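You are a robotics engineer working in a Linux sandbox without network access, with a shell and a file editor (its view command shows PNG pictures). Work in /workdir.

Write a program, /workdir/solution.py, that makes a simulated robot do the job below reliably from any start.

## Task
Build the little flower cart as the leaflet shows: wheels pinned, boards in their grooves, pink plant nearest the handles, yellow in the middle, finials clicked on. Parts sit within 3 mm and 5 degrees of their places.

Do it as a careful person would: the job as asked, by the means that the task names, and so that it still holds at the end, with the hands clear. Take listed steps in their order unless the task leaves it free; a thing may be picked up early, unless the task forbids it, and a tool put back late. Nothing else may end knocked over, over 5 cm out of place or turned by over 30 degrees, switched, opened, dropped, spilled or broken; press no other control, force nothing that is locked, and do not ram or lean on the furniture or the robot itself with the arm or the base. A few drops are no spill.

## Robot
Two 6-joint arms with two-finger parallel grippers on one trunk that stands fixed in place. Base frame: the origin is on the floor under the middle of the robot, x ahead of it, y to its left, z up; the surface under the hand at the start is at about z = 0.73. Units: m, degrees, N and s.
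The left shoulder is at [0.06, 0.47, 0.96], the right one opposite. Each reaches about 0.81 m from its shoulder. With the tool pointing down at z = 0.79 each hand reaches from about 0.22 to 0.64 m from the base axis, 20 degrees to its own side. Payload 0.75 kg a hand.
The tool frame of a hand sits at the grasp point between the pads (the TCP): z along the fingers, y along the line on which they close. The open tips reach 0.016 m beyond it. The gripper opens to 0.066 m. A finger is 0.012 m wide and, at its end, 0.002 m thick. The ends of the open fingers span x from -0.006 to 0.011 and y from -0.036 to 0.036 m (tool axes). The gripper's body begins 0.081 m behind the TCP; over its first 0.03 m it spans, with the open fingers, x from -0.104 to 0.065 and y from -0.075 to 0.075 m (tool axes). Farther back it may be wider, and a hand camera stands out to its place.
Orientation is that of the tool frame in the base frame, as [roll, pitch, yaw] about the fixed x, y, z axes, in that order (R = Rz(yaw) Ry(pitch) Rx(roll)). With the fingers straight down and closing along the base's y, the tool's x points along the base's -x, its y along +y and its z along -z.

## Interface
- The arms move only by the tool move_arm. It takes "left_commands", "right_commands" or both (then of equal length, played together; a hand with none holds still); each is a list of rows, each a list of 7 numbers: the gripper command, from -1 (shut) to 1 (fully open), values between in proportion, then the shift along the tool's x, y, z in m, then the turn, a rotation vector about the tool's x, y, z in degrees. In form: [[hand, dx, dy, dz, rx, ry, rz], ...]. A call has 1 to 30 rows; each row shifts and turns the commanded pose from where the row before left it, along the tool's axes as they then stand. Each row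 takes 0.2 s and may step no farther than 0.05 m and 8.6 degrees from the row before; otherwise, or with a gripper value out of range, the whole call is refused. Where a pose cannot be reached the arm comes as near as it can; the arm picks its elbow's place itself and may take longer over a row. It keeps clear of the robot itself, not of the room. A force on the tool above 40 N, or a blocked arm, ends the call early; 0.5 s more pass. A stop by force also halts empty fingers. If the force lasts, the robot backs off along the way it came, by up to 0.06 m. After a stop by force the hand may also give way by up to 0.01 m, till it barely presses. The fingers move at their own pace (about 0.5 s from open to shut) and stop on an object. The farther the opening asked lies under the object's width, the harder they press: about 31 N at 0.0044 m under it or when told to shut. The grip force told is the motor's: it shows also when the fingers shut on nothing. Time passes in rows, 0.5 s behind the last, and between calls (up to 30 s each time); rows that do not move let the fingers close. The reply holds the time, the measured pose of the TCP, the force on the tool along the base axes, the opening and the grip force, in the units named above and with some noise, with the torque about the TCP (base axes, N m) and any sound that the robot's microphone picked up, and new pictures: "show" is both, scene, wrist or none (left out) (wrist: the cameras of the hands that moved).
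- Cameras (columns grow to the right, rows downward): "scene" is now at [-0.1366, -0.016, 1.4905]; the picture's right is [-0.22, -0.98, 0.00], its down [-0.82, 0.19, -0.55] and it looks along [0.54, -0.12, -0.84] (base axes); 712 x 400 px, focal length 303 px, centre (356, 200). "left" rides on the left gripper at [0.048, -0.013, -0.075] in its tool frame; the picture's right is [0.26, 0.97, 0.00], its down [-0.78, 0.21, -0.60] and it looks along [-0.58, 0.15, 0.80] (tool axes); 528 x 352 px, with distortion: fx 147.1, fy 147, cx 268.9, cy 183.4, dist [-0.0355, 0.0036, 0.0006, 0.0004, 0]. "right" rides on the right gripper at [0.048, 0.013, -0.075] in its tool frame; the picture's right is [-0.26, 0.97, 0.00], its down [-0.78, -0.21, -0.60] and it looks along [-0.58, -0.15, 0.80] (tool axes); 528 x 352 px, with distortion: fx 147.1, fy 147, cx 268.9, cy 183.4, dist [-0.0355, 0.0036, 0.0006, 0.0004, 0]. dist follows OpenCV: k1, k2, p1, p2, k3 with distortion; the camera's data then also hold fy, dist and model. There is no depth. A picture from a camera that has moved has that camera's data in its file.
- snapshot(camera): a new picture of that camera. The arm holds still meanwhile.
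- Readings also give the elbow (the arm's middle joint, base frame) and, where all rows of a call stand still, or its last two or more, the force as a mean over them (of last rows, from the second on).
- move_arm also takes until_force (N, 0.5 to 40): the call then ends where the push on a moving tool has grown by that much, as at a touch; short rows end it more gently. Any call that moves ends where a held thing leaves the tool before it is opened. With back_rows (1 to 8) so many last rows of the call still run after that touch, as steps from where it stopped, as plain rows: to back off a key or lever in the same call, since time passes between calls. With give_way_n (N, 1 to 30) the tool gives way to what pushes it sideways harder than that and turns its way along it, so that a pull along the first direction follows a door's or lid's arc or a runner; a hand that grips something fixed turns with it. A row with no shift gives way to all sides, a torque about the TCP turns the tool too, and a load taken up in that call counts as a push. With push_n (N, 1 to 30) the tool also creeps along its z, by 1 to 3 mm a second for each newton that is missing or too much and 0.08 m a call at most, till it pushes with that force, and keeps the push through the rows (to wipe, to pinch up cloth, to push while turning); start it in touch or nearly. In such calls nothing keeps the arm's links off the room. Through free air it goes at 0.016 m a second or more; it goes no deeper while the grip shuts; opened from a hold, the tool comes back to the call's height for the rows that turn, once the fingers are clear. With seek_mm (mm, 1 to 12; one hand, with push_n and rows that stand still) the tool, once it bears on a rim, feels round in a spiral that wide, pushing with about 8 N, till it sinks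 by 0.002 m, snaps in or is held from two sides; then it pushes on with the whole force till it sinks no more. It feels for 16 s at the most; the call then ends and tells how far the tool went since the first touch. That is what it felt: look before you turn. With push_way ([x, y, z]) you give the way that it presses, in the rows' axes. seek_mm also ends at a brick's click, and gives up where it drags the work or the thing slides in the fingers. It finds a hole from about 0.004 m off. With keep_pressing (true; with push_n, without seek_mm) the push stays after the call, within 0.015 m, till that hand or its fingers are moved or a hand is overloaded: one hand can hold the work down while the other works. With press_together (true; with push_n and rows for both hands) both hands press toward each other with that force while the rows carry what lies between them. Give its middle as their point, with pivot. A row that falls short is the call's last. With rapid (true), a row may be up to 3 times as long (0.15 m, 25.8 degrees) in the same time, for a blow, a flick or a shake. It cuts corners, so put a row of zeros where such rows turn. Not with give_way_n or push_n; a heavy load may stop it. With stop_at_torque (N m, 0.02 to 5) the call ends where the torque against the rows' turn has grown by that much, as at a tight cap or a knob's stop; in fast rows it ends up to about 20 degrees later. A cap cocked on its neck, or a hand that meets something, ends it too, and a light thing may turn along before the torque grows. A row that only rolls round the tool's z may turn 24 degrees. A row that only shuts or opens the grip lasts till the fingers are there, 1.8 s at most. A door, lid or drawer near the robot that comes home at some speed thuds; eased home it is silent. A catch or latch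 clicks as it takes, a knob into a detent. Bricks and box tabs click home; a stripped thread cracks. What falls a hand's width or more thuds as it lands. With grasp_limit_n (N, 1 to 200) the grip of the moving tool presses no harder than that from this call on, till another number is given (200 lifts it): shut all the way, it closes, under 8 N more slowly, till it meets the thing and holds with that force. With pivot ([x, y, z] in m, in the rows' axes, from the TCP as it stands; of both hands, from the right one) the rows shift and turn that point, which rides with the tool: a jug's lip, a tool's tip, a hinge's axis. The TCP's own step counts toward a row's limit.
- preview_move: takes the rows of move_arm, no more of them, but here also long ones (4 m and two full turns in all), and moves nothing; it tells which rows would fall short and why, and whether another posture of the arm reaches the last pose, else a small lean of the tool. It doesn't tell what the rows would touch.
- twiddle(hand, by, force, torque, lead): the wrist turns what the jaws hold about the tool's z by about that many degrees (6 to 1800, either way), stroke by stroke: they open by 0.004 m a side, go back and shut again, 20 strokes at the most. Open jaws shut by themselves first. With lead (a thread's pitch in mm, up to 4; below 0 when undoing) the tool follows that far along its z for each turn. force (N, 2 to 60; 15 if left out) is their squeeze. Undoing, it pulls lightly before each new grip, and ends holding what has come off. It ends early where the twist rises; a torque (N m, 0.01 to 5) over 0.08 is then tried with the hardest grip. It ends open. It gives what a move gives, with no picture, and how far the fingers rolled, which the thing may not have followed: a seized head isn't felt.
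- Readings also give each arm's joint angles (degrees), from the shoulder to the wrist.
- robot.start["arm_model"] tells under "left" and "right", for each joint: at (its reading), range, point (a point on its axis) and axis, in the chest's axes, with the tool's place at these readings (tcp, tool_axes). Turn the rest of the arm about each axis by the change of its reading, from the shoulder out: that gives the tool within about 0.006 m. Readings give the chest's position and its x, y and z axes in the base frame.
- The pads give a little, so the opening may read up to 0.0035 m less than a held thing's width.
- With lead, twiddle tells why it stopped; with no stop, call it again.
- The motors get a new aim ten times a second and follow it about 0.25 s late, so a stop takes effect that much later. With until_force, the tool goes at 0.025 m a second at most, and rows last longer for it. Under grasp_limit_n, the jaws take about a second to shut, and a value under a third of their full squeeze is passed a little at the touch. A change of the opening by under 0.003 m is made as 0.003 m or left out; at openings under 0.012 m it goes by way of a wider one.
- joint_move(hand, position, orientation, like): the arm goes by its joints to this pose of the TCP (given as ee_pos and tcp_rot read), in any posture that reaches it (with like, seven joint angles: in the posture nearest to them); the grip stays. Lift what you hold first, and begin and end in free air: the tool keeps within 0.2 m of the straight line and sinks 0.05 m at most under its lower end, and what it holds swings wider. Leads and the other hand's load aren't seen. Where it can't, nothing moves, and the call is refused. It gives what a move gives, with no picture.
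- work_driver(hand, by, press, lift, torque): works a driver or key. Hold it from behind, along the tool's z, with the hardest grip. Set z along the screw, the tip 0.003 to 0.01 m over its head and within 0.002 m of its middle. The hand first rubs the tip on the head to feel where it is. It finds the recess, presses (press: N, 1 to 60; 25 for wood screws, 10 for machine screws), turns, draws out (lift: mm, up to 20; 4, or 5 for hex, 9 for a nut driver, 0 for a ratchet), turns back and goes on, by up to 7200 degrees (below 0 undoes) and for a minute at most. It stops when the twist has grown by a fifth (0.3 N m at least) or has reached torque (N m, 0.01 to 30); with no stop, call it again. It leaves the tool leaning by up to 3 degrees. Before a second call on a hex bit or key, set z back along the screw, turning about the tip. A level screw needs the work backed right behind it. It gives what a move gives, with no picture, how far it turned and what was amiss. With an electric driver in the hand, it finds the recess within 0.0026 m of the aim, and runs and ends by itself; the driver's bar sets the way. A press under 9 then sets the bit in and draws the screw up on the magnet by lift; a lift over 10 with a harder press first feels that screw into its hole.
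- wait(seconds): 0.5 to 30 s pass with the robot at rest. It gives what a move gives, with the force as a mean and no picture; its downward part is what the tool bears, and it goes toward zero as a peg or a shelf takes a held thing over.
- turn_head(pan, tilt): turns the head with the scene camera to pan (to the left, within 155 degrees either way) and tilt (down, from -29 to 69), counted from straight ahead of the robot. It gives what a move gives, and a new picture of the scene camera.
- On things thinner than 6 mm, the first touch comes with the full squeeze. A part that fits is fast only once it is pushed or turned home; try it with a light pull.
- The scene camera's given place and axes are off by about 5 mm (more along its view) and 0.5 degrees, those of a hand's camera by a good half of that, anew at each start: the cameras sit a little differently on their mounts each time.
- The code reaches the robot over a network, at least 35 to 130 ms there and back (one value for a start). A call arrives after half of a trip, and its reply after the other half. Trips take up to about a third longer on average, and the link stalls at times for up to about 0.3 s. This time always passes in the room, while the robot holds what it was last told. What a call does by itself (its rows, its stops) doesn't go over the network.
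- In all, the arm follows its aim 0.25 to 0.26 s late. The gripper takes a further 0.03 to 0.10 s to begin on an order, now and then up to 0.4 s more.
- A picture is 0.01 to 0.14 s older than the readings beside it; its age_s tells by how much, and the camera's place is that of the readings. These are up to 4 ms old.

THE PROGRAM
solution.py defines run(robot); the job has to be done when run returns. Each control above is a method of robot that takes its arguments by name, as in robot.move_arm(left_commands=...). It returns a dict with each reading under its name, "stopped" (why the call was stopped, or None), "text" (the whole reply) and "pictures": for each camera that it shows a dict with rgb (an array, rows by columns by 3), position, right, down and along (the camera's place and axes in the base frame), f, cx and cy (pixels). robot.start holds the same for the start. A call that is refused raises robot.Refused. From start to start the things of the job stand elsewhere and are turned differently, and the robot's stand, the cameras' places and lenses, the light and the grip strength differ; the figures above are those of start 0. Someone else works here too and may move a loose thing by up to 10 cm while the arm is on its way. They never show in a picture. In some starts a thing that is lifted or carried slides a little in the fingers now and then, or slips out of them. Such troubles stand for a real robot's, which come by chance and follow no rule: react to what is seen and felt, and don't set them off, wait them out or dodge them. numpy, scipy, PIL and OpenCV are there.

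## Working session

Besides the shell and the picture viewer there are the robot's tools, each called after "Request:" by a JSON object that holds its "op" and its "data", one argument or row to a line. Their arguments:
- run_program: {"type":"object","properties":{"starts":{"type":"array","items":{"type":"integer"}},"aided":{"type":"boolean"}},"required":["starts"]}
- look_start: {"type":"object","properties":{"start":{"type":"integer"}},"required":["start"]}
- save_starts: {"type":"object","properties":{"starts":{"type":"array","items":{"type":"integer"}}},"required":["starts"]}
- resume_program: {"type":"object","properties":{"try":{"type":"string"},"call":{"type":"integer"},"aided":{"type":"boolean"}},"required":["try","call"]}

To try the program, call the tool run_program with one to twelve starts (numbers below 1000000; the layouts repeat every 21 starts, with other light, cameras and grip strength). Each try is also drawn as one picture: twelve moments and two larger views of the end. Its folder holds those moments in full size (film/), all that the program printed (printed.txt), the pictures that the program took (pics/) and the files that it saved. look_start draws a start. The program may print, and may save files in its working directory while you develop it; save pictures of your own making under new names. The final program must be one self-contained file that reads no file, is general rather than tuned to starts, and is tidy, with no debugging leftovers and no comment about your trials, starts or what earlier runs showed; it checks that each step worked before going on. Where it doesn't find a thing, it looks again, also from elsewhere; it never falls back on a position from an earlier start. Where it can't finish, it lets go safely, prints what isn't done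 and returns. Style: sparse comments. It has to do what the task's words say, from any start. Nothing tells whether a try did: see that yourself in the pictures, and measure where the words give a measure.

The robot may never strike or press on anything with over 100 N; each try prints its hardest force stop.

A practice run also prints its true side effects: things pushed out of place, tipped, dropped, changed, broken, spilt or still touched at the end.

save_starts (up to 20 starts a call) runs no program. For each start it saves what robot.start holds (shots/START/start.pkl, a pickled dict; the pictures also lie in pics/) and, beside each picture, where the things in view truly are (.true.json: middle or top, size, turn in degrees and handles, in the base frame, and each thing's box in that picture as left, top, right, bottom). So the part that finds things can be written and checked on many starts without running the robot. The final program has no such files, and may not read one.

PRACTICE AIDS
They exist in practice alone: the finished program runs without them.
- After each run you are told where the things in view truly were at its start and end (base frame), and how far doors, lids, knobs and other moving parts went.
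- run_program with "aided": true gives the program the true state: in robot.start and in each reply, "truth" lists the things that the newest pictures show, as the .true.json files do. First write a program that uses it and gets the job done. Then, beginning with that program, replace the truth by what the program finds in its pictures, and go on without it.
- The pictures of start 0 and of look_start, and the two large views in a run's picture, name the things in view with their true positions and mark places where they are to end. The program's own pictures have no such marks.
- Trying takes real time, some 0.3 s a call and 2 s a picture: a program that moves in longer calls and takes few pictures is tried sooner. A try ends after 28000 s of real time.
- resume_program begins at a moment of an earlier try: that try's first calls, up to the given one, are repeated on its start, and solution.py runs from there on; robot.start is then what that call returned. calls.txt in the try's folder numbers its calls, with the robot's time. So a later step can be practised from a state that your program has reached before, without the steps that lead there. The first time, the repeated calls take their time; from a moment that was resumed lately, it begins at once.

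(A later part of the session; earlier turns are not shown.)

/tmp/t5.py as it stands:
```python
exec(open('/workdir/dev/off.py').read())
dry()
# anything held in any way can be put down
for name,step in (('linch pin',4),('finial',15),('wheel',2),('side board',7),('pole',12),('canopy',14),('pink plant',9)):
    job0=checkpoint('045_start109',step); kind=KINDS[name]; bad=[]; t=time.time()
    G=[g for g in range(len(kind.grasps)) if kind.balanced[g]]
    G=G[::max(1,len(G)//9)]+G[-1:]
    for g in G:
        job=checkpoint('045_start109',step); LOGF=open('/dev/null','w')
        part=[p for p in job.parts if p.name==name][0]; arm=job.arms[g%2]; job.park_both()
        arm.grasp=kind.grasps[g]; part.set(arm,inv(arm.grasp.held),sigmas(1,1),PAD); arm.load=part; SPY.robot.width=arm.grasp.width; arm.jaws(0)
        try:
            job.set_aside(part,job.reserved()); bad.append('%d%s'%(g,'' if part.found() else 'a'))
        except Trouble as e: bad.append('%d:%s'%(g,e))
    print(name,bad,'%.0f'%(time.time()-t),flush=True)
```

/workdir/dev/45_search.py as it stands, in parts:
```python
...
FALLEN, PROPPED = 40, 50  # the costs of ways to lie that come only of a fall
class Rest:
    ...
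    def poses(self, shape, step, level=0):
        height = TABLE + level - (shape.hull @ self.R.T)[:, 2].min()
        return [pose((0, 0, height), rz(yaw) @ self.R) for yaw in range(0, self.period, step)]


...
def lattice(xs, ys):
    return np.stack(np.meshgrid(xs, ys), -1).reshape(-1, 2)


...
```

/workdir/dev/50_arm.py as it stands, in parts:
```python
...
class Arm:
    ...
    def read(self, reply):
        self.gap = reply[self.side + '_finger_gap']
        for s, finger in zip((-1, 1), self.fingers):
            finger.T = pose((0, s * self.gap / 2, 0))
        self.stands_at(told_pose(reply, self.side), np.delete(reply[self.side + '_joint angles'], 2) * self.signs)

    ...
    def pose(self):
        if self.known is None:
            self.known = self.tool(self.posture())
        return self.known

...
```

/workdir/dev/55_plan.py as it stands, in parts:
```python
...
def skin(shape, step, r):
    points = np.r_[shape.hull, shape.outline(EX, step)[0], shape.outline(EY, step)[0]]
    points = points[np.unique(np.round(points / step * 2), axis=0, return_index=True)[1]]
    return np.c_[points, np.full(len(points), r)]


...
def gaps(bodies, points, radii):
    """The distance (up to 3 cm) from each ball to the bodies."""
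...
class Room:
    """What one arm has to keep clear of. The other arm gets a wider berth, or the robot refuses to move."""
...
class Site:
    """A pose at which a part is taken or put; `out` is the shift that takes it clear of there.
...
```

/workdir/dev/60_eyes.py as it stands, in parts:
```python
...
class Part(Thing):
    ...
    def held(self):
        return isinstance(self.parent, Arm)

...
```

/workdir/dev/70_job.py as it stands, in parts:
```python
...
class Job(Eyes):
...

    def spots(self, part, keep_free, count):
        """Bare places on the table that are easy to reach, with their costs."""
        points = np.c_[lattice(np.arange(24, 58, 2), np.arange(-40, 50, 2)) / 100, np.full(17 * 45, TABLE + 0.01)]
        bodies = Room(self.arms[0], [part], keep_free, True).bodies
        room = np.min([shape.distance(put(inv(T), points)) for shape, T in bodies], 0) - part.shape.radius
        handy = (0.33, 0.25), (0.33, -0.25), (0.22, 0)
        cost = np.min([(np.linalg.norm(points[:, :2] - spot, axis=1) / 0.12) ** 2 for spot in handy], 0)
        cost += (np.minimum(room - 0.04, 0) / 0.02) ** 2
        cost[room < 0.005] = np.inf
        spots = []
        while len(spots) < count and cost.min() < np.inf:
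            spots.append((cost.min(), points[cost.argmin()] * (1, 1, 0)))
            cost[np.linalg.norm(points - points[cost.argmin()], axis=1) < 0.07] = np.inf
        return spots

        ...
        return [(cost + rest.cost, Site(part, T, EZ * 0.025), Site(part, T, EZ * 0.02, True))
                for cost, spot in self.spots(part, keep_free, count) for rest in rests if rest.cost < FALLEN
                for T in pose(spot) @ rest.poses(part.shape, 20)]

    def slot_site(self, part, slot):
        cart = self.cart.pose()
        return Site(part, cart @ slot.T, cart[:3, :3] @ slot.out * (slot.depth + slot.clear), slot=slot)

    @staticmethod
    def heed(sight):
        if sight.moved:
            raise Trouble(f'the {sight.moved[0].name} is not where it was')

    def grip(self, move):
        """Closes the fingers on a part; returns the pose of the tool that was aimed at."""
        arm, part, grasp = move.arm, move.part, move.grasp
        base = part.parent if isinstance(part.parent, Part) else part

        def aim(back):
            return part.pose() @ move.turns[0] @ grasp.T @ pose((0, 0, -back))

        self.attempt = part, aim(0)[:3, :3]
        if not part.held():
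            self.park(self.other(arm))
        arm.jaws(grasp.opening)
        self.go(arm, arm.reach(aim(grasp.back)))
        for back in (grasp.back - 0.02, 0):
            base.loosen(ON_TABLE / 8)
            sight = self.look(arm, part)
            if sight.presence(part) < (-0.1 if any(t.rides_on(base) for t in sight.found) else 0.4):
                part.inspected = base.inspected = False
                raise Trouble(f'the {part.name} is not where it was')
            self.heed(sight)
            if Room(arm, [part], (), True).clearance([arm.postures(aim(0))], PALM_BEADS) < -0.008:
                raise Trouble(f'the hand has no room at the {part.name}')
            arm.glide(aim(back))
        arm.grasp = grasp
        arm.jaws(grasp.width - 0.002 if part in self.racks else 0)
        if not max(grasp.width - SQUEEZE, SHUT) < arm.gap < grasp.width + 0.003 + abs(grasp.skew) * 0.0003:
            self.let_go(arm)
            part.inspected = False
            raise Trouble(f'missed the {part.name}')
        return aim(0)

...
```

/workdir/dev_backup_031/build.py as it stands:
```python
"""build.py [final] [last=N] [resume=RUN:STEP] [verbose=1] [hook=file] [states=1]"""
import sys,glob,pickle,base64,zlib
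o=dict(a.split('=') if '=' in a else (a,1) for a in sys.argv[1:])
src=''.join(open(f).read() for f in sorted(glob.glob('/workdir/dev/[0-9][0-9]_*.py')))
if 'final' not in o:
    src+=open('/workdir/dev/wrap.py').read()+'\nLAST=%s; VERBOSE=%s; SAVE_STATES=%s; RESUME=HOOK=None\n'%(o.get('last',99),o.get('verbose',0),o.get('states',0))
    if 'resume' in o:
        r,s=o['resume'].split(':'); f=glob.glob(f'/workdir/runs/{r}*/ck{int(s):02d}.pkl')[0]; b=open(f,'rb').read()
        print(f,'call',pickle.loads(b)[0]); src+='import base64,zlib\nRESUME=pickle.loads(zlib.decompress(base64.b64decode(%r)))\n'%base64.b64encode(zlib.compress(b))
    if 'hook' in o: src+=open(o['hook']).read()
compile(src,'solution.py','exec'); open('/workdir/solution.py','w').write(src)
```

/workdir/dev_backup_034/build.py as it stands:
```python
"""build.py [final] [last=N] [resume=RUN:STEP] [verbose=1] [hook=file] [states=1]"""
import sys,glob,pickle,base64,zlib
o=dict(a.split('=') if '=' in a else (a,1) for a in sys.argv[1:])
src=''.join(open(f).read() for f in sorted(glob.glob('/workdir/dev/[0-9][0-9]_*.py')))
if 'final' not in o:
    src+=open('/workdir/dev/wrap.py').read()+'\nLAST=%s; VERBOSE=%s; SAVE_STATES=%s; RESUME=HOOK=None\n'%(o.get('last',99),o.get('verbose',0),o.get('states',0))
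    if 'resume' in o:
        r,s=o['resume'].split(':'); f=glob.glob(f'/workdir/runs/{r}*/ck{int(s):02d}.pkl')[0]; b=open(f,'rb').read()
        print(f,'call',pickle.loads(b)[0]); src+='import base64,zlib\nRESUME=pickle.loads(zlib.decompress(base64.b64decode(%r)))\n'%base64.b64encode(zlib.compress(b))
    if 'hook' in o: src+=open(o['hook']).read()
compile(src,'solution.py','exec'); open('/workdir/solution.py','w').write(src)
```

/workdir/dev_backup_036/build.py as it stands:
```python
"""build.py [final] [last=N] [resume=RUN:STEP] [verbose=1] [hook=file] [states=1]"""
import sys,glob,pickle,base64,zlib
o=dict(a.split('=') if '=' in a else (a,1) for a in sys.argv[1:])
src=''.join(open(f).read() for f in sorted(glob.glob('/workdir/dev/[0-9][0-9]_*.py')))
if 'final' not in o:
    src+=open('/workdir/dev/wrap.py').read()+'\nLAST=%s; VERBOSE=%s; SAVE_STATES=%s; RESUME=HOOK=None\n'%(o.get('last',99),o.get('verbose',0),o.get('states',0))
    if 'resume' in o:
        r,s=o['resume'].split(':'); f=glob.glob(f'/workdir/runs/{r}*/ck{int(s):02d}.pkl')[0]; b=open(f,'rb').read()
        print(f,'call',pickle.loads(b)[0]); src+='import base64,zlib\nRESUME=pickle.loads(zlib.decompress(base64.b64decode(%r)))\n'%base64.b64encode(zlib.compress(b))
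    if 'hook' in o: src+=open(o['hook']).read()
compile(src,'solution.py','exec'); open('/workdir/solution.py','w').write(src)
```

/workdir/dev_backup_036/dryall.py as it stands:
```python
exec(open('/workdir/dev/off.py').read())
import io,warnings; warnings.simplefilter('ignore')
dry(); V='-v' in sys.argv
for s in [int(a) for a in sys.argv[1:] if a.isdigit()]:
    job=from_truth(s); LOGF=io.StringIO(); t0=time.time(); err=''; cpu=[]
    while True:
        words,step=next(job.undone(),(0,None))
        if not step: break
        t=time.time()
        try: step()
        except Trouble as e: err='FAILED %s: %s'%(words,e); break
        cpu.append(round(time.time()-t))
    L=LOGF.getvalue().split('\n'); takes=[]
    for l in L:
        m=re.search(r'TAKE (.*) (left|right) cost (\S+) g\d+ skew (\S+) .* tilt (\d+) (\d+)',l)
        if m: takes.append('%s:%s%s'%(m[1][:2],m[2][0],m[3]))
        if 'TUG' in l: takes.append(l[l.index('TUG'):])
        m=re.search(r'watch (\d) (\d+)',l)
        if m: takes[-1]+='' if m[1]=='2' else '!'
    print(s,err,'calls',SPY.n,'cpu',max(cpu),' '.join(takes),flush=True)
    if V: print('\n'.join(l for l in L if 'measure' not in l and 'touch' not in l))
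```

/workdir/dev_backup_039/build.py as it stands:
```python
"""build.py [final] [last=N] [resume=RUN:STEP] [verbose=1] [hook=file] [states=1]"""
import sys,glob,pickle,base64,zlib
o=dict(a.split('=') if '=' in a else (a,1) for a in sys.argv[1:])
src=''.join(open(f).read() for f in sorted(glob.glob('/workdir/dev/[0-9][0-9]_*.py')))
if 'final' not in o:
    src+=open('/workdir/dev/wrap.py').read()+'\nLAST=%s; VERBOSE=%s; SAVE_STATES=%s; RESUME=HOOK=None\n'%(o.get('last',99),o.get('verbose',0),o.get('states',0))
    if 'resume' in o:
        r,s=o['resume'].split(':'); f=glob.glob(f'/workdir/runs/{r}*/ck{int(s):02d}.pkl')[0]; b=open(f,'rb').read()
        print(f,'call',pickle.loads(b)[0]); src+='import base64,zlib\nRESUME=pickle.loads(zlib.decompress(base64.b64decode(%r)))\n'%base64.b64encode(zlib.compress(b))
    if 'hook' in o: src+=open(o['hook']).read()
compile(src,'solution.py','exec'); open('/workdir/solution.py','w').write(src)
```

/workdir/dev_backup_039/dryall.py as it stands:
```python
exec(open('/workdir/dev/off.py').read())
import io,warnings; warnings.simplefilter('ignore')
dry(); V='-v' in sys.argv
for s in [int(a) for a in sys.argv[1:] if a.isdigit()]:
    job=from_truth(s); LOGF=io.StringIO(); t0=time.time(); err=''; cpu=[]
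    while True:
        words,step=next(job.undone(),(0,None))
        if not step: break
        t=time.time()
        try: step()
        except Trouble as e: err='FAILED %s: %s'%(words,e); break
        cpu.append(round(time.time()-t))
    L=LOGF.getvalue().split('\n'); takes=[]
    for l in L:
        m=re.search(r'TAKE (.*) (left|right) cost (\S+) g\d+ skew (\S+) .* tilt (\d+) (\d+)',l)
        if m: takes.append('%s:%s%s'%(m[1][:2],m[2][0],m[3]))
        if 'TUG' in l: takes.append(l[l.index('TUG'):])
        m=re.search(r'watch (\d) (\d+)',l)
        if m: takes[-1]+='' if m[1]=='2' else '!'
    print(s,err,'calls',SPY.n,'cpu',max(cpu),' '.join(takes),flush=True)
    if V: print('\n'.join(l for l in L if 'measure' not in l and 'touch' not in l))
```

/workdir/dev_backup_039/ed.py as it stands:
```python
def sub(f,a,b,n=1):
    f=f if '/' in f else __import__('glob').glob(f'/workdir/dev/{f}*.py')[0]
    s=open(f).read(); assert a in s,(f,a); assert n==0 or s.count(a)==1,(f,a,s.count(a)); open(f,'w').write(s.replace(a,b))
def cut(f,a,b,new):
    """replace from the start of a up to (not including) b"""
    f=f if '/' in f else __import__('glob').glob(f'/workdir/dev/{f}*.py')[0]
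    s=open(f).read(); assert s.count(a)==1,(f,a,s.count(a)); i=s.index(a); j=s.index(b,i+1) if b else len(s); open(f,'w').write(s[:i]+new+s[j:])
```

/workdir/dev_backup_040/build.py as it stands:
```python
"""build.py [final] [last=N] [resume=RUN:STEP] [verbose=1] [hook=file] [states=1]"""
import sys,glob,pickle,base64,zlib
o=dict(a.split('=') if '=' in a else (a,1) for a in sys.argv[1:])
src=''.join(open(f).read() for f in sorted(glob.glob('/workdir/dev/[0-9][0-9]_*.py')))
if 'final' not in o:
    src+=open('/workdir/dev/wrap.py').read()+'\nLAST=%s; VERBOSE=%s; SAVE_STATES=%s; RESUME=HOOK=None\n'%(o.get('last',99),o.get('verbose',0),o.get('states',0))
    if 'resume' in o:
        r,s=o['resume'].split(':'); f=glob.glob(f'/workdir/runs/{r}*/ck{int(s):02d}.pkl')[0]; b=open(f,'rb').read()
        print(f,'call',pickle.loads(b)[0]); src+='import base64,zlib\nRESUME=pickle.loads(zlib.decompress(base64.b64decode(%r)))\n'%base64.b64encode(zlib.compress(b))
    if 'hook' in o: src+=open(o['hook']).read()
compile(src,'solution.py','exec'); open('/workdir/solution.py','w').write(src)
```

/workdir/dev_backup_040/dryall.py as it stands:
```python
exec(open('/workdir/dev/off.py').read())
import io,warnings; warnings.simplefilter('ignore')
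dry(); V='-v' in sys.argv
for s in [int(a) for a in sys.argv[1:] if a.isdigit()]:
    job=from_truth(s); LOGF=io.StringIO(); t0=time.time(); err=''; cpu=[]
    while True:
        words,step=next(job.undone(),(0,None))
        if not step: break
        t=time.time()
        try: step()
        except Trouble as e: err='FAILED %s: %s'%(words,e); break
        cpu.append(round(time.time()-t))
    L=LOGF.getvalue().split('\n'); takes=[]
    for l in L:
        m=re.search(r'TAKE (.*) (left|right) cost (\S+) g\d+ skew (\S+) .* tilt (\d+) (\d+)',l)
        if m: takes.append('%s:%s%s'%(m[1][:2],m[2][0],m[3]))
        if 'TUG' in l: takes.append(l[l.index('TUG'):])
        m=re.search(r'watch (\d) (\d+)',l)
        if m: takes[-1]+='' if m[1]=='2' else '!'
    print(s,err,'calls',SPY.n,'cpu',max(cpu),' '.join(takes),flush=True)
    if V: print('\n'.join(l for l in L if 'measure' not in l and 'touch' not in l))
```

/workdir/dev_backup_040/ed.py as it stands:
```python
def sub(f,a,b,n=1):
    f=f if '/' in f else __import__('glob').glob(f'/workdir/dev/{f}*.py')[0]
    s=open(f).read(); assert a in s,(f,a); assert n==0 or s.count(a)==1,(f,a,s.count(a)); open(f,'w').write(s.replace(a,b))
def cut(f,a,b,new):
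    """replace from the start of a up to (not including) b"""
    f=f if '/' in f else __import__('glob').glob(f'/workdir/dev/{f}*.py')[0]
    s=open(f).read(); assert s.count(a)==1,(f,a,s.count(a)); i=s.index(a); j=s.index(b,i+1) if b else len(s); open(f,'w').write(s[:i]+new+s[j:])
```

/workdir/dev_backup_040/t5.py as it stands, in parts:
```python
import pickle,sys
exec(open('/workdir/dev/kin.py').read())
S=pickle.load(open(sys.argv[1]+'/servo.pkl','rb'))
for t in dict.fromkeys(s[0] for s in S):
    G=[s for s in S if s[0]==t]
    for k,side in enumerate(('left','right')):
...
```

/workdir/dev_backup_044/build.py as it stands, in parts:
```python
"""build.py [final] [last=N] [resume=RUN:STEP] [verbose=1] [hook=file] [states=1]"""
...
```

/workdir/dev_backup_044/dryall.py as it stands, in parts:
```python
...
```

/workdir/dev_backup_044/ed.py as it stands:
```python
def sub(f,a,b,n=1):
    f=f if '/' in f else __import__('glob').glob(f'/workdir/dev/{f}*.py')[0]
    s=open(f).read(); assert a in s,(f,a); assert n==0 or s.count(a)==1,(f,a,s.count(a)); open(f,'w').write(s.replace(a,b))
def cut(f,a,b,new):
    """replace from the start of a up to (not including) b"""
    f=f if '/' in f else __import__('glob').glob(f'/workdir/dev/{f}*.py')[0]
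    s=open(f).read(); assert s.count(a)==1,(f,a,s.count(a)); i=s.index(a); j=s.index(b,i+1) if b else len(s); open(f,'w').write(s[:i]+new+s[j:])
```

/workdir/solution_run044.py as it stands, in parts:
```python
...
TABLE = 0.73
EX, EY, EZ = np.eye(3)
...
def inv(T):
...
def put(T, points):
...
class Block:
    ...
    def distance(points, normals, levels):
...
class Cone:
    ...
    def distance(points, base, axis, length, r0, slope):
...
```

```bash
cd /workdir; cat > /tmp/ed1.py <<'E'
exec(open('/workdir/dev/ed.py').read())
cut('70',"    def spots(self, part, keep_free, count):","    def slot_site",'''    @staticmethod
    def spots(part, bodies, count):
        """Bare places on the table that are easy to reach, with their costs."""
        points = np.c_[lattice(np.arange(24, 58, 2), np.arange(-40, 50, 2)) / 100, np.full(17 * 45, TABLE + 0.01)]
        room = np.min([shape.distance(put(inv(T), points)) for shape, T in bodies], 0) - min(part.shape.radius, 0.06)
        handy = (0.33, 0.25), (0.33, -0.25), (0.22, 0)
        cost = np.min([(np.linalg.norm(points[:, :2] - spot, axis=1) / 0.12) ** 2 for spot in handy], 0)
        cost += (np.minimum(room - 0.04, 0) / 0.02) ** 2
        cost[room < 0.005] = np.inf
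        if part.held():
            cost[np.linalg.norm(points - part.parent.shoulder, axis=1) > 0.7] = np.inf
        spots = []
        while len(spots) < count and cost.min() < np.inf:
            spots.append((cost.min(), points[cost.argmin()] * (1, 1, 0)))
            cost[np.linalg.norm(points - points[cost.argmin()], axis=1) < 0.07] = np.inf
        return spots

    def resting_sites(self, part, rests, keep_free, count):
        """Poses for a part on the table, as (cost, site to put it, site to take it again)."""
        def clear(points):
            return gaps(bodies, np.r_[points, points * (1, 1, 0) + EZ * TABLE], 0).min() > 0.012

        bodies, outline = Room(self.arms[0], [part], keep_free, True).bodies, skin(part.shape, 0.02, 0)[:, :3]
        return [(cost + rest.cost, Site(part, T, EZ * 0.025), Site(part, T, EZ * 0.02, True))
                for cost, spot in self.spots(part, bodies, count) for rest in rests if rest.cost < FALLEN
                for T in pose(spot) @ rest.poses(part.shape, 20) if part.shape.radius < 0.06 or clear(put(T, outline))]

''')
E
python /tmp/ed1.py; sed -i "s/(('linch pin',4),('finial',15),('wheel',2),/(/; s/,('pink plant',9)//" /tmp/t5.py; python /tmp/t5.py 2>&1 | cut -c1-400
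```

```text
side board ['0', '5', '10', '15', '20', '25', '30a', '35a', '40', '45a', '50a', '50a'] 12
pole ['0', '6', '12', '18', '24', '30', '36', '42', '48', '54', '59'] 35
canopy ['0', '28', '56', '84', '112', '140', '168', '196', '224', '332a', '332a'] 13
```

```bash
cd /workdir; (timeout 500 python dev/dryall.py 0 3 5 8 10 13 > /tmp/d1.txt 2>&1 &) ; timeout 500 python dev/mc.py 300 305 2>&1 | cut -c1-250; sleep 5; cut -c1-250 /tmp/d1.txt
```

```text
300 ok  calls 1317 cpu 55 155 
    pi(478,-180) ye(323,-83) pu(436,-310) fi(726,492,129) fi(303,152,-73) li(676,-386,179) li(555,-286,R) 
    ye:l0.4 fi:l0.1 ch:l0.2 ch:r0.2 wh:r0.2 wh:r0.5 li:r0.5 li:r3.0 li:r4.8 ta:l0.7 si:l0.2 si:l0.2 pi:r0.2 ye:l0.6 pu:r0.3 po:r0.8 po:r0.0 ca:l0.8 fi:l4.1 fi:l4.3
301 ok  calls 1371 cpu 109 281 
    pi(378,-360) ye(266,-439) pu(445,-311) fi(394,-9,151) fi(361,235,-115) li(448,-414,-126) li(642,-399,97) 
    fi:r0.2 ch:l0.8 wh:r0.2 wh:r1.3 li:r0.8 li:r4.8 li:r0.7 TUG wheel rack [21.7,12.5] wh:r1.5 li:r1.8 li:r4.8 ta:l0.7 si:l0.2 si:l0.2 pi:r0.4 ye:r0.6 pu:r0.3 po:r0.9 po:r0.2 ca:l3.1 fi:l2.3 fi:r0.1 fi:r1.8
0  calls 1237 cpu 12 ch:l0.2 ch:r0.2 wh:r0.2 wh:r0.5 li:r0.5 li:r3.4 ta:l0.7 si:l0.2 si:l0.2 pi:r0.2 ye:r0.5 pu:r0.4 po:r0.8 po:r0.0 ca:l0.8 fi:l2.0 fi:l3.3 fi:l1.7
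3  calls 1353 cpu 94 ch:l0.1 ch:r0.2 TUG wheel rack [-12.5,-21.7] po:r0.2 wh:r1.9 TUG wheel rack [-37.5,-65.] li:r6.5 wh:r2.5 wh:r1.5 li:r6.1 li:r0.7! li:r8.2 ta:l0.6 si:l0.1 si:l0.2 pi:r0.2 ye:r0.4 pu:r0.3 po:r0.8 po:r0.0 ca:l0.5 fi:l1.8 fi:r3.6 TUG
5  calls 1382 cpu 51 pi:l0.4 pu:r1.2 li:r0.5 ch:l0.1 wh:r1.4 TUG wheel rack [-65.,-37.5] wh:r2.0 wh:r0.5 li:r2.6 li:r0.5 li:r4.7 ta:l0.7 si:l0.2 si:l0.2 pi:l0.5 ye:r0.4 pu:r0.5 po:r0.8 po:r0.0 ca:l1.4 fi:l2.2 fi:l3.2 fi:l1.7 TUG wheel rack [65.,37.5]
```

```bash
cd /workdir; ps aux --sort=-%cpu | head -5 | cut -c1-160; cat /tmp/d1.txt | cut -c1-60; python dev/build.py; cp -r dev dev_backup_047 2>/dev/null
```

```text
USER       PID %CPU %MEM    VSZ   RSS TTY      STAT START   TIME COMMAND
root         1  0.8  0.3  68412 16280 ?        S<Ll Dec25   8:56 /process_api --firecracker-init --addr 0.0.0.0:2024 --max-ws-buffer-size 32768 --block-local-co
root     15975  0.5  0.0      0     0 ?        I    Dec25   1:42 [kdamond.0]
root        51  0.0  0.0      0     0 ?        S    Dec25   1:03 [kswapd0]
0  calls 1237 cpu 12 ch:l0.2 ch:r0.2 wh:r0.2 wh:r0.5 li:r0.5
3  calls 1353 cpu 94 ch:l0.1 ch:r0.2 TUG wheel rack [-12.5,-
5  calls 1382 cpu 51 pi:l0.4 pu:r1.2 li:r0.5 ch:l0.1 wh:r1.4
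```

Request:
{"op": "run_program", "data": {
  "starts": [111,112,113,114,115,116,117,118,119,120,121,122],
  "aided": true
}}

```text
start 111: the program ran to its end; ended at 2005 s after 1516 calls; force stops 0; side effects: none; picture: runs/047_start111/film.png
truly, at the start (base frame, m): cart chassis middle [0.434, 0.073, 0.777], turned -90.0 degrees; side board middle [0.371, 0.382, 0.755], turned -127.0 degrees; side board middle [0.412, 0.352, 0.755], turned -127.0 degrees; tail board middle [0.452, 0.322, 0.755], turned -127.0 degrees; cart wheel middle [0.587, -0.213, 0.782], turned -73.0 degrees; linch pin middle [0.604, -0.27, 0.756], turned -73.0 degrees; canopy pole middle [0.619, -0.318, 0.813], turned -73.0 degrees; cart wheel middle [0.645, -0.195, 0.782], turned -73.0 degrees; linch pin middle [0.662, -0.253, 0.756], turned -73.0 degrees; canopy pole middle [0.676, -0.301, 0.813], turned -73.0 degrees; striped canopy middle [0.648, 0.175, 0.754], turned -87.0 degrees; pink potted plant middle [0.416, -0.116, 0.766], turned 127.0 degrees; yellow potted plant middle [0.373, -0.379, 0.766], turned -90.0 degrees; purple potted plant middle [0.257, -0.159, 0.766], turned -69.0 degrees; ball finial middle [0.65, 0.489, 0.739], turned 151.0 degrees; ball finial middle [0.559, -0.089, 0.739], turned 37.0 degrees
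truly, at the end (base frame, m): cart chassis middle [0.349, 0.026, 0.777], turned -89.0 degrees; side board middle [0.308, 0.005, 0.805], turned 91.0 degrees; side board middle [0.392, 0.006, 0.805], turned 91.0 degrees; tail board middle [0.348, 0.095, 0.805], turned -178.0 degrees; cart wheel middle [0.412, -0.034, 0.768], turned -89.0 degrees; canopy pole middle [0.352, -0.104, 0.863], turned -39.0 degrees; cart wheel middle [0.289, -0.036, 0.769], turned -89.0 degrees; linch pin middle [0.431, -0.034, 0.774], turned 92.0 degrees; striped canopy middle [0.349, 0.005, 0.907], turned -89.0 degrees; pink potted plant middle [0.349, 0.058, 0.822], turned 137.0 degrees; yellow potted plant middle [0.349, 0.004, 0.822], turned -119.0 degrees; purple potted plant middle [0.35, -0.048, 0.822], turned -133.0 degrees; ball finial middle [0.352, -0.104, 0.944], turned 96.0 degrees; ball finial middle [0.347, 0.114, 0.944], turned -161.0 degrees; flower dish middle [0.475, -0.55, 0.738], turned -90.0 degrees; leaflet middle [0.423, 0.791, 0.863], turned 180.0 degrees
The flower cart is built.

start 112: the program ran to its end; ended at 3141 s after 2350 calls; force stops 0; side effects: none; picture: runs/047_start112/film.png
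truly, at the start (base frame, m): cart chassis middle [0.503, 0.069, 0.777], turned -91.0 degrees; side board middle [0.336, 0.399, 0.755], turned -102.0 degrees; side board middle [0.385, 0.389, 0.755], turned -102.0 degrees; tail board middle [0.434, 0.378, 0.755], turned -102.0 degrees; cart wheel middle [0.528, -0.179, 0.782], turned -57.0 degrees; canopy pole middle [0.587, -0.271, 0.813], turned -57.0 degrees; cart wheel middle [0.578, -0.146, 0.782], turned -57.0 degrees; canopy pole middle [0.638, -0.238, 0.813], turned -57.0 degrees; striped canopy middle [0.67, 0.235, 0.754], turned -90.0 degrees; pink potted plant middle [0.336, 0.016, 0.766], turned -122.0 degrees; yellow potted plant middle [0.321, -0.238, 0.766], turned -143.0 degrees; purple potted plant middle [0.326, -0.137, 0.766], turned -34.0 degrees; ball finial middle [0.439, 0.532, 0.739], turned -175.0 degrees; drip pan middle [0.45, -0.795, 0.736], turned -90.0 degrees; candelabra foot middle [0.505, -0.665, 0.789], turned -90.0 degrees; drip pan middle [0.45, -0.877, 0.736], turned -90.0 degrees
truly, at the end (base frame, m): cart chassis middle [0.35, 0.02, 0.777], turned -90.0 degrees; side board middle [0.393, -0.001, 0.805], turned -90.0 degrees; side board middle [0.309, -0.002, 0.805], turned -90.0 degrees; cart wheel middle [0.412, -0.04, 0.769], turned 90.0 degrees; linch pin middle [0.27, -0.042, 0.774], turned -59.0 degrees; canopy pole middle [0.351, -0.11, 0.863], turned -29.0 degrees; cart wheel middle [0.288, -0.041, 0.768], turned 90.0 degrees; linch pin middle [0.431, -0.041, 0.774], turned 110.0 degrees; striped canopy middle [0.35, -0.001, 0.907], turned -90.0 degrees; pink potted plant middle [0.35, 0.052, 0.822], turned 120.0 degrees; yellow potted plant middle [0.351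, -0.001, 0.822], turned 168.0 degrees; purple potted plant middle [0.35, -0.055, 0.822], turned 7.0 degrees; ball finial middle [0.35, 0.108, 0.944], turned 116.0 degrees; ball finial middle [0.351, -0.11, 0.944], turned 134.0 degrees; board rack middle [0.389, 0.388, 0.739], turned -102.0 degrees; flower dish middle [0.475, -0.5, 0.738], turned -90.0 degrees
Trouble with clicking the finials on: a finial has not clicked
Not done: clicking the finials on, the last check

start 113: the program ran to its end; ended at 2211 s after 1636 calls; force stops 0; side effects: none; picture: runs/047_start113/film.png
truly, at the start (base frame, m): cart chassis middle [0.453, 0.061, 0.777], turned 34.0 degrees; side board middle [0.51, 0.381, 0.755], turned -94.0 degrees; side board middle [0.56, 0.378, 0.755], turned -94.0 degrees; tail board middle [0.61, 0.375, 0.755], turned -94.0 degrees; cart wheel middle [0.585, -0.164, 0.782], turned -85.0 degrees; canopy pole middle [0.595, -0.273, 0.813], turned -85.0 degrees; cart wheel middle [0.645, -0.158, 0.782], turned -85.0 degrees; canopy pole middle [0.655, -0.268, 0.813], turned -85.0 degrees; striped canopy middle [0.712, 0.172, 0.754], turned -90.0 degrees; pink potted plant middle [0.51, -0.242, 0.766], turned 177.0 degrees; yellow potted plant middle [0.516, -0.36, 0.766], turned -127.0 degrees; purple potted plant middle [0.404, -0.315, 0.766], turned -61.0 degrees; ball finial middle [0.367, 0.395, 0.739], turned 101.0 degrees; ball finial middle [0.403, 0.351, 0.739], turned 92.0 degrees; drip pan middle [0.5, -0.795, 0.736], turned -90.0 degrees; candelabra foot middle [0.555, -0.665, 0.789], turned -90.0 degrees
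truly, at the end (base frame, m): cart chassis middle [0.352, 0.026, 0.777], turned -90.0 degrees; side board middle [0.31, 0.005, 0.805], turned -90.0 degrees; side board middle [0.394, 0.005, 0.805], turned -90.0 degrees; tail board middle [0.352, 0.095, 0.805], turned 0.0 degrees; cart wheel middle [0.414, -0.035, 0.768], turned -90.0 degrees; canopy pole middle [0.351, -0.104, 0.863], turned -57.0 degrees; cart wheel middle [0.29, -0.035, 0.768], turned -90.0 degrees; linch pin middle [0.433, -0.035, 0.774], turned 69.0 degrees; canopy pole middle [0.353, 0.114, 0.863], turned -43.0 degrees; striped canopy middle [0.352, 0.005, 0.907], turned -90.0 degrees; pink potted plant middle [0.352, 0.058, 0.822], turned 174.0 degrees; yellow potted plant middle [0.352, 0.005, 0.822], turned -74.0 degrees; purple potted plant middle [0.352, -0.047, 0.822], turned 18.0 degrees; ball finial middle [0.353, 0.114, 0.944], turned 138.0 degrees; ball finial middle [0.352, -0.105, 0.944], turned 135.0 degrees; flower dish middle [0.525, -0.5, 0.738], turned -90.0 degrees
Trouble with bringing the chassis within reach: right arm: stopped (right hand): the held thing left the tool; the commanded pose is now the measured one
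Trouble with fitting a pink plant: the pink plant is not where it was
The flower cart is built.

start 114: the program ran to its end; ended at 2618 s after 1840 calls; force stops 0; side effects: none; picture: runs/047_start114/film.png
truly, at the start (base frame, m): cart chassis middle [0.419, 0.096, 0.777], turned 11.0 degrees; side board middle [0.465, 0.334, 0.755], turned -92.0 degrees; side board middle [0.515, 0.332, 0.755], turned -92.0 degrees; tail board middle [0.565, 0.33, 0.755], turned -92.0 degrees; cart wheel middle [0.555, -0.2, 0.782], turned -90.0 degrees; linch pin middle [0.389, -0.145, 0.736], turned 168.0 degrees; canopy pole middle [0.555, -0.31, 0.813], turned -90.0 degrees; cart wheel middle [0.615, -0.2, 0.782], turned -90.0 degrees; canopy pole middle [0.615, -0.31, 0.813], turned -90.0 degrees; striped canopy middle [0.67, 0.185, 0.754], turned -90.0 degrees; pink potted plant middle [0.35, -0.387, 0.766], turned -105.0 degrees; yellow potted plant middle [0.45, -0.152, 0.766], turned -151.0 degrees; purple potted plant middle [0.3, -0.233, 0.766], turned -175.0 degrees; ball finial middle [0.325, 0.277, 0.739], turned -113.0 degrees; ball finial middle [0.66, 0.417, 0.739], turned 133.0 degrees; wheel rack middle [0.585, -0.245, 0.743], turned -90.0 degrees
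truly, at the end (base frame, m): cart chassis middle [0.349, 0.027, 0.777], turned -89.0 degrees; side board middle [0.308, 0.005, 0.805], turned -89.0 degrees; side board middle [0.392, 0.007, 0.805], turned -89.0 degrees; tail board middle [0.347, 0.096, 0.805], turned 1.0 degrees; cart wheel middle [0.412, -0.033, 0.768], turned -89.0 degrees; linch pin middle [0.269, -0.035, 0.774], turned 50.0 degrees; canopy pole middle [0.352, -0.103, 0.863], turned -57.0 degrees; cart wheel middle [0.288, -0.035, 0.769], turned -89.0 degrees; linch pin middle [0.431, -0.032, 0.774], turned -33.0 degrees; striped canopy middle [0.35, 0.006, 0.907], turned -89.0 degrees; pink potted plant middle [0.349, 0.059, 0.822], turned -2.0 degrees; yellow potted plant middle [0.349, 0.006, 0.822], turned -134.0 degrees; purple potted plant middle [0.35, -0.047, 0.822], turned -105.0 degrees; ball finial middle [0.348, 0.114, 0.944], turned 150.0 degrees; ball finial middle [0.352, -0.103, 0.944], turned 159.0 degrees; flower dish middle [0.475, -0.55, 0.738], turned -90.0 degrees
Trouble with fitting a linch pin: missed the linch pin
Trouble with fitting a canopy: the canopy is not where it was
The flower cart is built.

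start 115: the program ran to its end; ended at 2097 s after 1593 calls; force stops 0; side effects: none; picture: runs/047_start115/film.png
truly, at the start (base frame, m): cart chassis middle [0.554, 0.035, 0.777], turned -92.0 degrees; side board middle [0.493, 0.299, 0.755], turned -87.0 degrees; side board middle [0.543, 0.301, 0.755], turned -87.0 degrees; tail board middle [0.592, 0.304, 0.755], turned -87.0 degrees; cart wheel middle [0.593, -0.225, 0.782], turned -102.0 degrees; canopy pole middle [0.57, -0.332, 0.813], turned -102.0 degrees; cart wheel middle [0.652, -0.238, 0.782], turned -102.0 degrees; canopy pole middle [0.628, -0.345, 0.813], turned -102.0 degrees; striped canopy middle [0.72, 0.185, 0.754], turned -90.0 degrees; pink potted plant middle [0.371, -0.079, 0.766], turned 89.0 degrees; yellow potted plant middle [0.353, -0.186, 0.766], turned 82.0 degrees; purple potted plant middle [0.493, -0.296, 0.766], turned 130.0 degrees; ball finial middle [0.492, 0.482, 0.739], turned 101.0 degrees; ball finial middle [0.313, 0.11, 0.739], turned -128.0 degrees; board rack middle [0.543, 0.301, 0.739], turned -87.0 degrees
truly, at the end (base frame, m): cart chassis middle [0.349, 0.027, 0.777], turned -91.0 degrees; side board middle [0.307, 0.007, 0.805], turned -91.0 degrees; side board middle [0.391, 0.005, 0.805], turned -91.0 degrees; cart wheel middle [0.411, -0.035, 0.768], turned -91.0 degrees; linch pin middle [0.268, -0.033, 0.774], turned -61.0 degrees; canopy pole middle [0.348, -0.103, 0.863], turned -70.0 degrees; cart wheel middle [0.286, -0.034, 0.768], turned -91.0 degrees; linch pin middle [0.429, -0.035, 0.774], turned 90.0 degrees; striped canopy middle [0.35, 0.006, 0.907], turned -91.0 degrees; pink potted plant middle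 [0.35, 0.059, 0.822], turned 102.0 degrees; yellow potted plant middle [0.349, 0.007, 0.822], turned 130.0 degrees; purple potted plant middle [0.349, -0.047, 0.822], turned 176.0 degrees; ball finial middle [0.351, 0.116, 0.944], turned 165.0 degrees; ball finial middle [0.349, -0.103, 0.944], turned 146.0 degrees; flower dish middle [0.525, -0.55, 0.738], turned -90.0 degrees; leaflet middle [0.473, 0.791, 0.863], turned -180.0 degrees
The flower cart is built.

start 116: the program ran to its end; ended at 2081 s after 1633 calls; force stops 0; side effects: none; picture: runs/047_start116/film.png
truly, at the start (base frame, m): cart chassis middle [0.509, 0.03, 0.777], turned -89.0 degrees; side board middle [0.471, 0.286, 0.755], turned -82.0 degrees; side board middle [0.52, 0.293, 0.755], turned -82.0 degrees; tail board middle [0.57, 0.3, 0.755], turned -82.0 degrees; cart wheel middle [0.558, -0.206, 0.782], turned -87.0 degrees; linch pin middle [0.478, -0.161, 0.736], turned -179.0 degrees; canopy pole middle [0.565, -0.315, 0.813], turned -87.0 degrees; cart wheel middle [0.618, -0.202, 0.782], turned -87.0 degrees; canopy pole middle [0.625, -0.312, 0.813], turned -87.0 degrees; striped canopy middle [0.67, 0.185, 0.754], turned -90.0 degrees; pink potted plant middle [0.361, 0.029, 0.766], turned -98.0 degrees; yellow potted plant middle [0.381, -0.165, 0.766], turned 118.0 degrees; purple potted plant middle [0.421, -0.374, 0.766], turned -39.0 degrees; ball finial middle [0.343, 0.25, 0.739], turned -165.0 degrees; ball finial middle [0.563, 0.486, 0.739], turned 113.0 degrees; candelabra foot middle [0.505, -0.715, 0.789], turned -90.0 degrees
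truly, at the end (base frame, m): cart chassis middle [0.358, 0.026, 0.777], turned -90.0 degrees; side board middle [0.316, 0.005, 0.805], turned -90.0 degrees; side board middle [0.4, 0.005, 0.805], turned -90.0 degrees; tail board middle [0.357, 0.095, 0.805], turned 0.0 degrees; cart wheel middle [0.42, -0.035, 0.768], turned -90.0 degrees; linch pin middle [0.439, -0.035, 0.774], turned -178.0 degrees; canopy pole middle [0.358, -0.104, 0.863], turned -59.0 degrees; cart wheel middle [0.297, -0.035, 0.769], turned -90.0 degrees; striped canopy middle [0.358, 0.005, 0.907], turned -90.0 degrees; pink potted plant middle [0.359, 0.059, 0.822], turned -103.0 degrees; yellow potted plant middle [0.357, 0.004, 0.822], turned -135.0 degrees; purple potted plant middle [0.359, -0.048, 0.822], turned -56.0 degrees; ball finial middle [0.358, 0.114, 0.944], turned 97.0 degrees; ball finial middle [0.358, -0.104, 0.944], turned 143.0 degrees; flower dish middle [0.475, -0.55, 0.738], turned -90.0 degrees; leaflet middle [0.423, 0.791, 0.863], turned 180.0 degrees
The flower cart is built.

start 117: the program ran to its end; ended at 1902 s after 1458 calls; force stops 0; side effects: none; picture: runs/047_start117/film.png
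truly, at the start (base frame, m): cart chassis middle [0.523, 0.074, 0.777], turned 10.0 degrees; side board middle [0.439, 0.323, 0.755], turned -79.0 degrees; side board middle [0.488, 0.333, 0.755], turned -79.0 degrees; tail board middle [0.537, 0.342, 0.755], turned -79.0 degrees; cart wheel middle [0.568, -0.127, 0.782], turned -123.0 degrees; canopy pole middle [0.509, -0.22, 0.813], turned -123.0 degrees; cart wheel middle [0.618, -0.159, 0.782], turned -123.0 degrees; canopy pole middle [0.559, -0.252, 0.813], turned -123.0 degrees; striped canopy middle [0.732, 0.336, 0.754], turned 17.0 degrees; pink potted plant middle [0.495, -0.329, 0.766], turned 5.0 degrees; yellow potted plant middle [0.387, -0.268, 0.766], turned 22.0 degrees; purple potted plant middle [0.427, -0.17, 0.766], turned 59.0 degrees; ball finial middle [0.299, 0.383, 0.739], turned -133.0 degrees; board rack middle [0.488, 0.333, 0.739], turned -79.0 degrees; wheel rack middle [0.569, -0.181, 0.743], turned -123.0 degrees; column sleeve middle [0.545, -0.385, 0.757], turned -90.0 degrees
truly, at the end (base frame, m): cart chassis middle [0.352, 0.026, 0.777], turned -89.0 degrees; side board middle [0.31, 0.004, 0.805], turned -89.0 degrees; side board middle [0.394, 0.005, 0.805], turned -89.0 degrees; cart wheel middle [0.414, -0.034, 0.768], turned -89.0 degrees; canopy pole middle [0.354, -0.104, 0.863], turned -99.0 degrees; cart wheel middle [0.29, -0.036, 0.768], turned -89.0 degrees; linch pin middle [0.433, -0.034, 0.774], turned 55.0 degrees; striped canopy middle [0.352, 0.005, 0.907], turned -89.0 degrees; pink potted plant middle [0.35, 0.058, 0.822], turned 17.0 degrees; yellow potted plant middle [0.352, 0.004, 0.822], turned 90.0 degrees; purple potted plant middle [0.353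, -0.048, 0.822], turned 57.0 degrees; ball finial middle [0.35, 0.114, 0.944], turned 150.0 degrees; ball finial middle [0.354, -0.104, 0.944], turned 153.0 degrees; flower dish middle [0.475, -0.5, 0.738], turned -90.0 degrees; candelabra foot middle [0.505, -0.665, 0.789], turned -90.0 degrees; leaflet middle [0.422, 0.841, 0.863], turned -180.0 degrees
The flower cart is built.

start 118: the program ran to its end; ended at 2096 s after 1630 calls; force stops 0; side effects: none; picture: runs/047_start118/film.png
truly, at the start (base frame, m): cart chassis middle [0.507, 0.027, 0.777], turned -93.0 degrees; side board middle [0.413, 0.337, 0.755], turned -84.0 degrees; side board middle [0.463, 0.343, 0.755], turned -84.0 degrees; tail board middle [0.513, 0.348, 0.755], turned -84.0 degrees; cart wheel middle [0.551, -0.244, 0.782], turned -91.0 degrees; linch pin middle [0.479, -0.224, 0.736], turned 42.0 degrees; canopy pole middle [0.55, -0.354, 0.813], turned -91.0 degrees; cart wheel middle [0.611, -0.244, 0.782], turned -91.0 degrees; canopy pole middle [0.61, -0.354, 0.813], turned -91.0 degrees; striped canopy middle [0.67, 0.185, 0.754], turned -90.0 degrees; pink potted plant middle [0.336, -0.142, 0.766], turned 46.0 degrees; yellow potted plant middle [0.387, -0.298, 0.766], turned -12.0 degrees; purple potted plant middle [0.401, -0.214, 0.766], turned -178.0 degrees; ball finial middle [0.383, 0.114, 0.739], turned -83.0 degrees; board rack middle [0.463, 0.343, 0.739], turned -84.0 degrees; wheel rack middle [0.58, -0.289, 0.743], turned -91.0 degrees
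truly, at the end (base frame, m): cart chassis middle [0.356, 0.025, 0.777], turned -90.0 degrees; side board middle [0.314, 0.004, 0.805], turned -90.0 degrees; side board middle [0.398, 0.004, 0.805], turned -90.0 degrees; cart wheel middle [0.418, -0.036, 0.768], turned -90.0 degrees; linch pin middle [0.437, -0.035, 0.774], turned -109.0 degrees; canopy pole middle [0.357, -0.105, 0.863], turned -52.0 degrees; cart wheel middle [0.294, -0.037, 0.768], turned -90.0 degrees; linch pin middle [0.276, -0.036, 0.774], turned -29.0 degrees; striped canopy middle [0.357, 0.004, 0.907], turned -90.0 degrees; pink potted plant middle [0.355, 0.057, 0.822], turned 9.0 degrees; yellow potted plant middle [0.355, 0.004, 0.822], turned 68.0 degrees; purple potted plant middle [0.357, -0.048, 0.822], turned -125.0 degrees; ball finial middle [0.356, 0.113, 0.944], turned 147.0 degrees; ball finial middle [0.357, -0.105, 0.944], turned 135.0 degrees; flower dish middle [0.475, -0.55, 0.738], turned -90.0 degrees; leaflet middle [0.423, 0.791, 0.863], turned 180.0 degrees
The flower cart is built.

start 119: the program ran to its end; ended at 2473 s after 1852 calls; force stops 0; side effects: none; picture: runs/047_start119/film.png
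truly, at the start (base frame, m): cart chassis middle [0.515, 0.026, 0.777], turned -90.0 degrees; side board middle [0.442, 0.334, 0.755], turned -108.0 degrees; side board middle [0.49, 0.319, 0.755], turned -108.0 degrees; tail board middle [0.537, 0.304, 0.755], turned -108.0 degrees; cart wheel middle [0.53, -0.217, 0.782], turned -94.0 degrees; linch pin middle [0.388, -0.18, 0.736], turned -177.0 degrees; canopy pole middle [0.522, -0.327, 0.813], turned -94.0 degrees; cart wheel middle [0.589, -0.221, 0.782], turned -94.0 degrees; canopy pole middle [0.582, -0.33, 0.813], turned -94.0 degrees; striped canopy middle [0.67, 0.185, 0.754], turned -90.0 degrees; pink potted plant middle [0.324, 0.011, 0.766], turned -64.0 degrees; yellow potted plant middle [0.387, -0.434, 0.766], turned 176.0 degrees; purple potted plant middle [0.336, -0.115, 0.766], turned -62.0 degrees; ball finial middle [0.321, 0.089, 0.739], turned 133.0 degrees; wheel rack middle [0.557, -0.264, 0.743], turned -94.0 degrees; column sleeve middle [0.545, -0.435, 0.757], turned -90.0 degrees
truly, at the end (base frame, m): cart chassis middle [0.353, 0.029, 0.777], turned -91.0 degrees; side board middle [0.311, 0.009, 0.805], turned -91.0 degrees; side board middle [0.395, 0.008, 0.805], turned -91.0 degrees; tail board middle [0.354, 0.098, 0.805], turned -1.0 degrees; cart wheel middle [0.413, -0.033, 0.768], turned -91.0 degrees; linch pin middle [0.272, -0.031, 0.774], turned -6.0 degrees; canopy pole middle [0.352, -0.101, 0.863], turned -59.0 degrees; cart wheel middle [0.29, -0.031, 0.768], turned -91.0 degrees; linch pin middle [0.433, -0.033, 0.774], turned -127.0 degrees; striped canopy middle [0.353, 0.008, 0.907], turned -91.0 degrees; pink potted plant middle [0.354, 0.062,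 0.822], turned 37.0 degrees; yellow potted plant middle [0.353, 0.008, 0.822], turned -75.0 degrees; purple potted plant middle [0.353, -0.044, 0.822], turned -39.0 degrees; ball finial middle [0.352, -0.101, 0.944], turned -177.0 degrees; ball finial middle [0.354, 0.118, 0.944], turned -129.0 degrees; flower dish middle [0.475, -0.55, 0.738], turned -90.0 degrees
Trouble with fitting a linch pin: missed the linch pin
Trouble with fitting a linch pin: the pink plant is not where it was
The flower cart is built.

start 120: the program ran to its end; ended at 2151 s after 1636 calls; force stops 0; side effects: none; picture: runs/047_start120/film.png
truly, at the start (base frame, m): cart chassis middle [0.513, 0.014, 0.777], turned -91.0 degrees; side board middle [0.449, 0.309, 0.755], turned -84.0 degrees; side board middle [0.499, 0.315, 0.755], turned -84.0 degrees; tail board middle [0.548, 0.321, 0.755], turned -84.0 degrees; cart wheel middle [0.512, -0.202, 0.782], turned -84.0 degrees; canopy pole middle [0.524, -0.311, 0.813], turned -84.0 degrees; cart wheel middle [0.571, -0.195, 0.782], turned -84.0 degrees; canopy pole middle [0.583, -0.305, 0.813], turned -84.0 degrees; striped canopy middle [0.67, 0.185, 0.754], turned -90.0 degrees; pink potted plant middle [0.341, 0.012, 0.766], turned -152.0 degrees; yellow potted plant middle [0.39, -0.381, 0.766], turned -94.0 degrees; purple potted plant middle [0.328, -0.092, 0.766], turned 134.0 degrees; ball finial middle [0.374, 0.121, 0.739], turned -113.0 degrees; ball finial middle [0.368, 0.434, 0.739], turned -96.0 degrees; board rack middle [0.499, 0.315, 0.739], turned -84.0 degrees; wheel rack middle [0.546, -0.243, 0.743], turned -84.0 degrees
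truly, at the end (base frame, m): cart chassis middle [0.355, 0.023, 0.777], turned -89.0 degrees; side board middle [0.314, 0.001, 0.805], turned -89.0 degrees; side board middle [0.398, 0.002, 0.805], turned -89.0 degrees; cart wheel middle [0.418, -0.037, 0.768], turned -89.0 degrees; canopy pole middle [0.357, -0.107, 0.863], turned -51.0 degrees; cart wheel middle [0.295, -0.039, 0.768], turned -89.0 degrees; linch pin middle [0.437, -0.037, 0.774], turned -135.0 degrees; striped canopy middle [0.355, 0.002, 0.907], turned -89.0 degrees; pink potted plant middle [0.355, 0.055, 0.822], turned -142.0 degrees; yellow potted plant middle [0.356, 0.002, 0.822], turned -123.0 degrees; purple potted plant middle [0.357, -0.05, 0.822], turned 105.0 degrees; ball finial middle [0.357, -0.108, 0.944], turned -165.0 degrees; ball finial middle [0.354, 0.111, 0.944], turned 163.0 degrees; flower dish middle [0.475, -0.55, 0.738], turned -90.0 degrees; leaflet middle [0.423, 0.791, 0.863], turned 180.0 degrees; column sleeve middle [0.545, -0.435, 0.757], turned -90.0 degrees
The flower cart is built.

start 121: the program ran to its end; ended at 2000 s after 1522 calls; force stops 0; side effects: none; picture: runs/047_start121/film.png
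truly, at the start (base frame, m): cart chassis middle [0.362, -0.071, 0.777], turned -80.0 degrees; side board middle [0.428, 0.364, 0.755], turned -88.0 degrees; side board middle [0.478, 0.366, 0.755], turned -88.0 degrees; tail board middle [0.528, 0.368, 0.755], turned -88.0 degrees; cart wheel middle [0.525, -0.234, 0.782], turned -81.0 degrees; canopy pole middle [0.542, -0.342, 0.813], turned -81.0 degrees; cart wheel middle [0.585, -0.225, 0.782], turned -81.0 degrees; canopy pole middle [0.602, -0.333, 0.813], turned -81.0 degrees; striped canopy middle [0.656, 0.207, 0.754], turned -89.0 degrees; pink potted plant middle [0.392, -0.446, 0.766], turned -96.0 degrees; yellow potted plant middle [0.447, -0.319, 0.766], turned -62.0 degrees; purple potted plant middle [0.31, -0.279, 0.766], turned 113.0 degrees; ball finial middle [0.57, 0.17, 0.739], turned 18.0 degrees; ball finial middle [0.476, 0.115, 0.739], turned -64.0 degrees; wheel rack middle [0.562, -0.274, 0.743], turned -81.0 degrees; column sleeve middle [0.545, -0.435, 0.757], turned -90.0 degrees
truly, at the end (base frame, m): cart chassis middle [0.349, 0.026, 0.777], turned -91.0 degrees; side board middle [0.307, 0.006, 0.805], turned -91.0 degrees; side board middle [0.39, 0.005, 0.805], turned -91.0 degrees; tail board middle [0.35, 0.095, 0.805], turned -1.0 degrees; cart wheel middle [0.41, -0.036, 0.768], turned -91.0 degrees; linch pin middle [0.268, -0.034, 0.774], turned -61.0 degrees; canopy pole middle [0.348, -0.104, 0.863], turned -54.0 degrees; cart wheel middle [0.286, -0.034, 0.768], turned -91.0 degrees; linch pin middle [0.428, -0.036, 0.774], turned -86.0 degrees; striped canopy middle [0.349, 0.005, 0.907], turned -91.0 degrees; pink potted plant middle [0.349, 0.058, 0.822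], turned 13.0 degrees; yellow potted plant middle [0.348, 0.004, 0.822], turned -74.0 degrees; purple potted plant middle [0.348, -0.047, 0.822], turned -166.0 degrees; ball finial middle [0.35, 0.114, 0.944], turned 26.0 degrees; ball finial middle [0.348, -0.104, 0.944], turned 133.0 degrees; flower dish middle [0.475, -0.55, 0.738], turned -90.0 degrees
The flower cart is built.

start 122: the program ran to its end; ended at 2010 s after 1473 calls; force stops 0; side effects: none; picture: runs/047_start122/film.png
truly, at the start (base frame, m): cart chassis middle [0.515, 0.026, 0.777], turned -90.0 degrees; side board middle [0.354, 0.279, 0.755], turned -75.0 degrees; side board middle [0.402, 0.292, 0.755], turned -75.0 degrees; tail board middle [0.451, 0.305, 0.755], turned -75.0 degrees; cart wheel middle [0.561, -0.249, 0.782], turned -88.0 degrees; canopy pole middle [0.565, -0.359, 0.813], turned -88.0 degrees; cart wheel middle [0.621, -0.247, 0.782], turned -88.0 degrees; canopy pole middle [0.625, -0.357, 0.813], turned -88.0 degrees; striped canopy middle [0.67, 0.185, 0.754], turned -90.0 degrees; pink potted plant middle [0.277, -0.147, 0.766], turned 115.0 degrees; yellow potted plant middle [0.467, -0.411, 0.766], turned 118.0 degrees; purple potted plant middle [0.472, -0.17, 0.766], turned 88.0 degrees; ball finial middle [0.539, 0.283, 0.739], turned -127.0 degrees; board rack middle [0.402, 0.292, 0.739], turned -75.0 degrees
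truly, at the end (base frame, m): cart chassis middle [0.348, 0.023, 0.777], turned -89.0 degrees; side board middle [0.306, 0.001, 0.805], turned -89.0 degrees; side board middle [0.39, 0.002, 0.805], turned -89.0 degrees; tail board middle [0.347, 0.092, 0.805], turned 1.0 degrees; cart wheel middle [0.41, -0.037, 0.768], turned -89.0 degrees; canopy pole middle [0.349, -0.107, 0.863], turned -52.0 degrees; cart wheel middle [0.287, -0.039, 0.768], turned -89.0 degrees; linch pin middle [0.429, -0.037, 0.774], turned 110.0 degrees; striped canopy middle [0.348, 0.002, 0.907], turned -89.0 degrees; pink potted plant middle [0.347, 0.055, 0.822], turned 156.0 degrees; yellow potted plant middle [0.347, 0.002, 0.822], turned 116.0 degrees; purple potted plant middle [0.35, -0.051, 0.822], turned 99.0 degrees; ball finial middle [0.346, 0.111, 0.944], turned 147.0 degrees; ball finial middle [0.349, -0.108, 0.944], turned 99.0 degrees; flower dish middle [0.475, -0.55, 0.738], turned -90.0 degrees; leaflet middle [0.423, 0.791, 0.863], turned 180.0 degrees
The flower cart is built.
```

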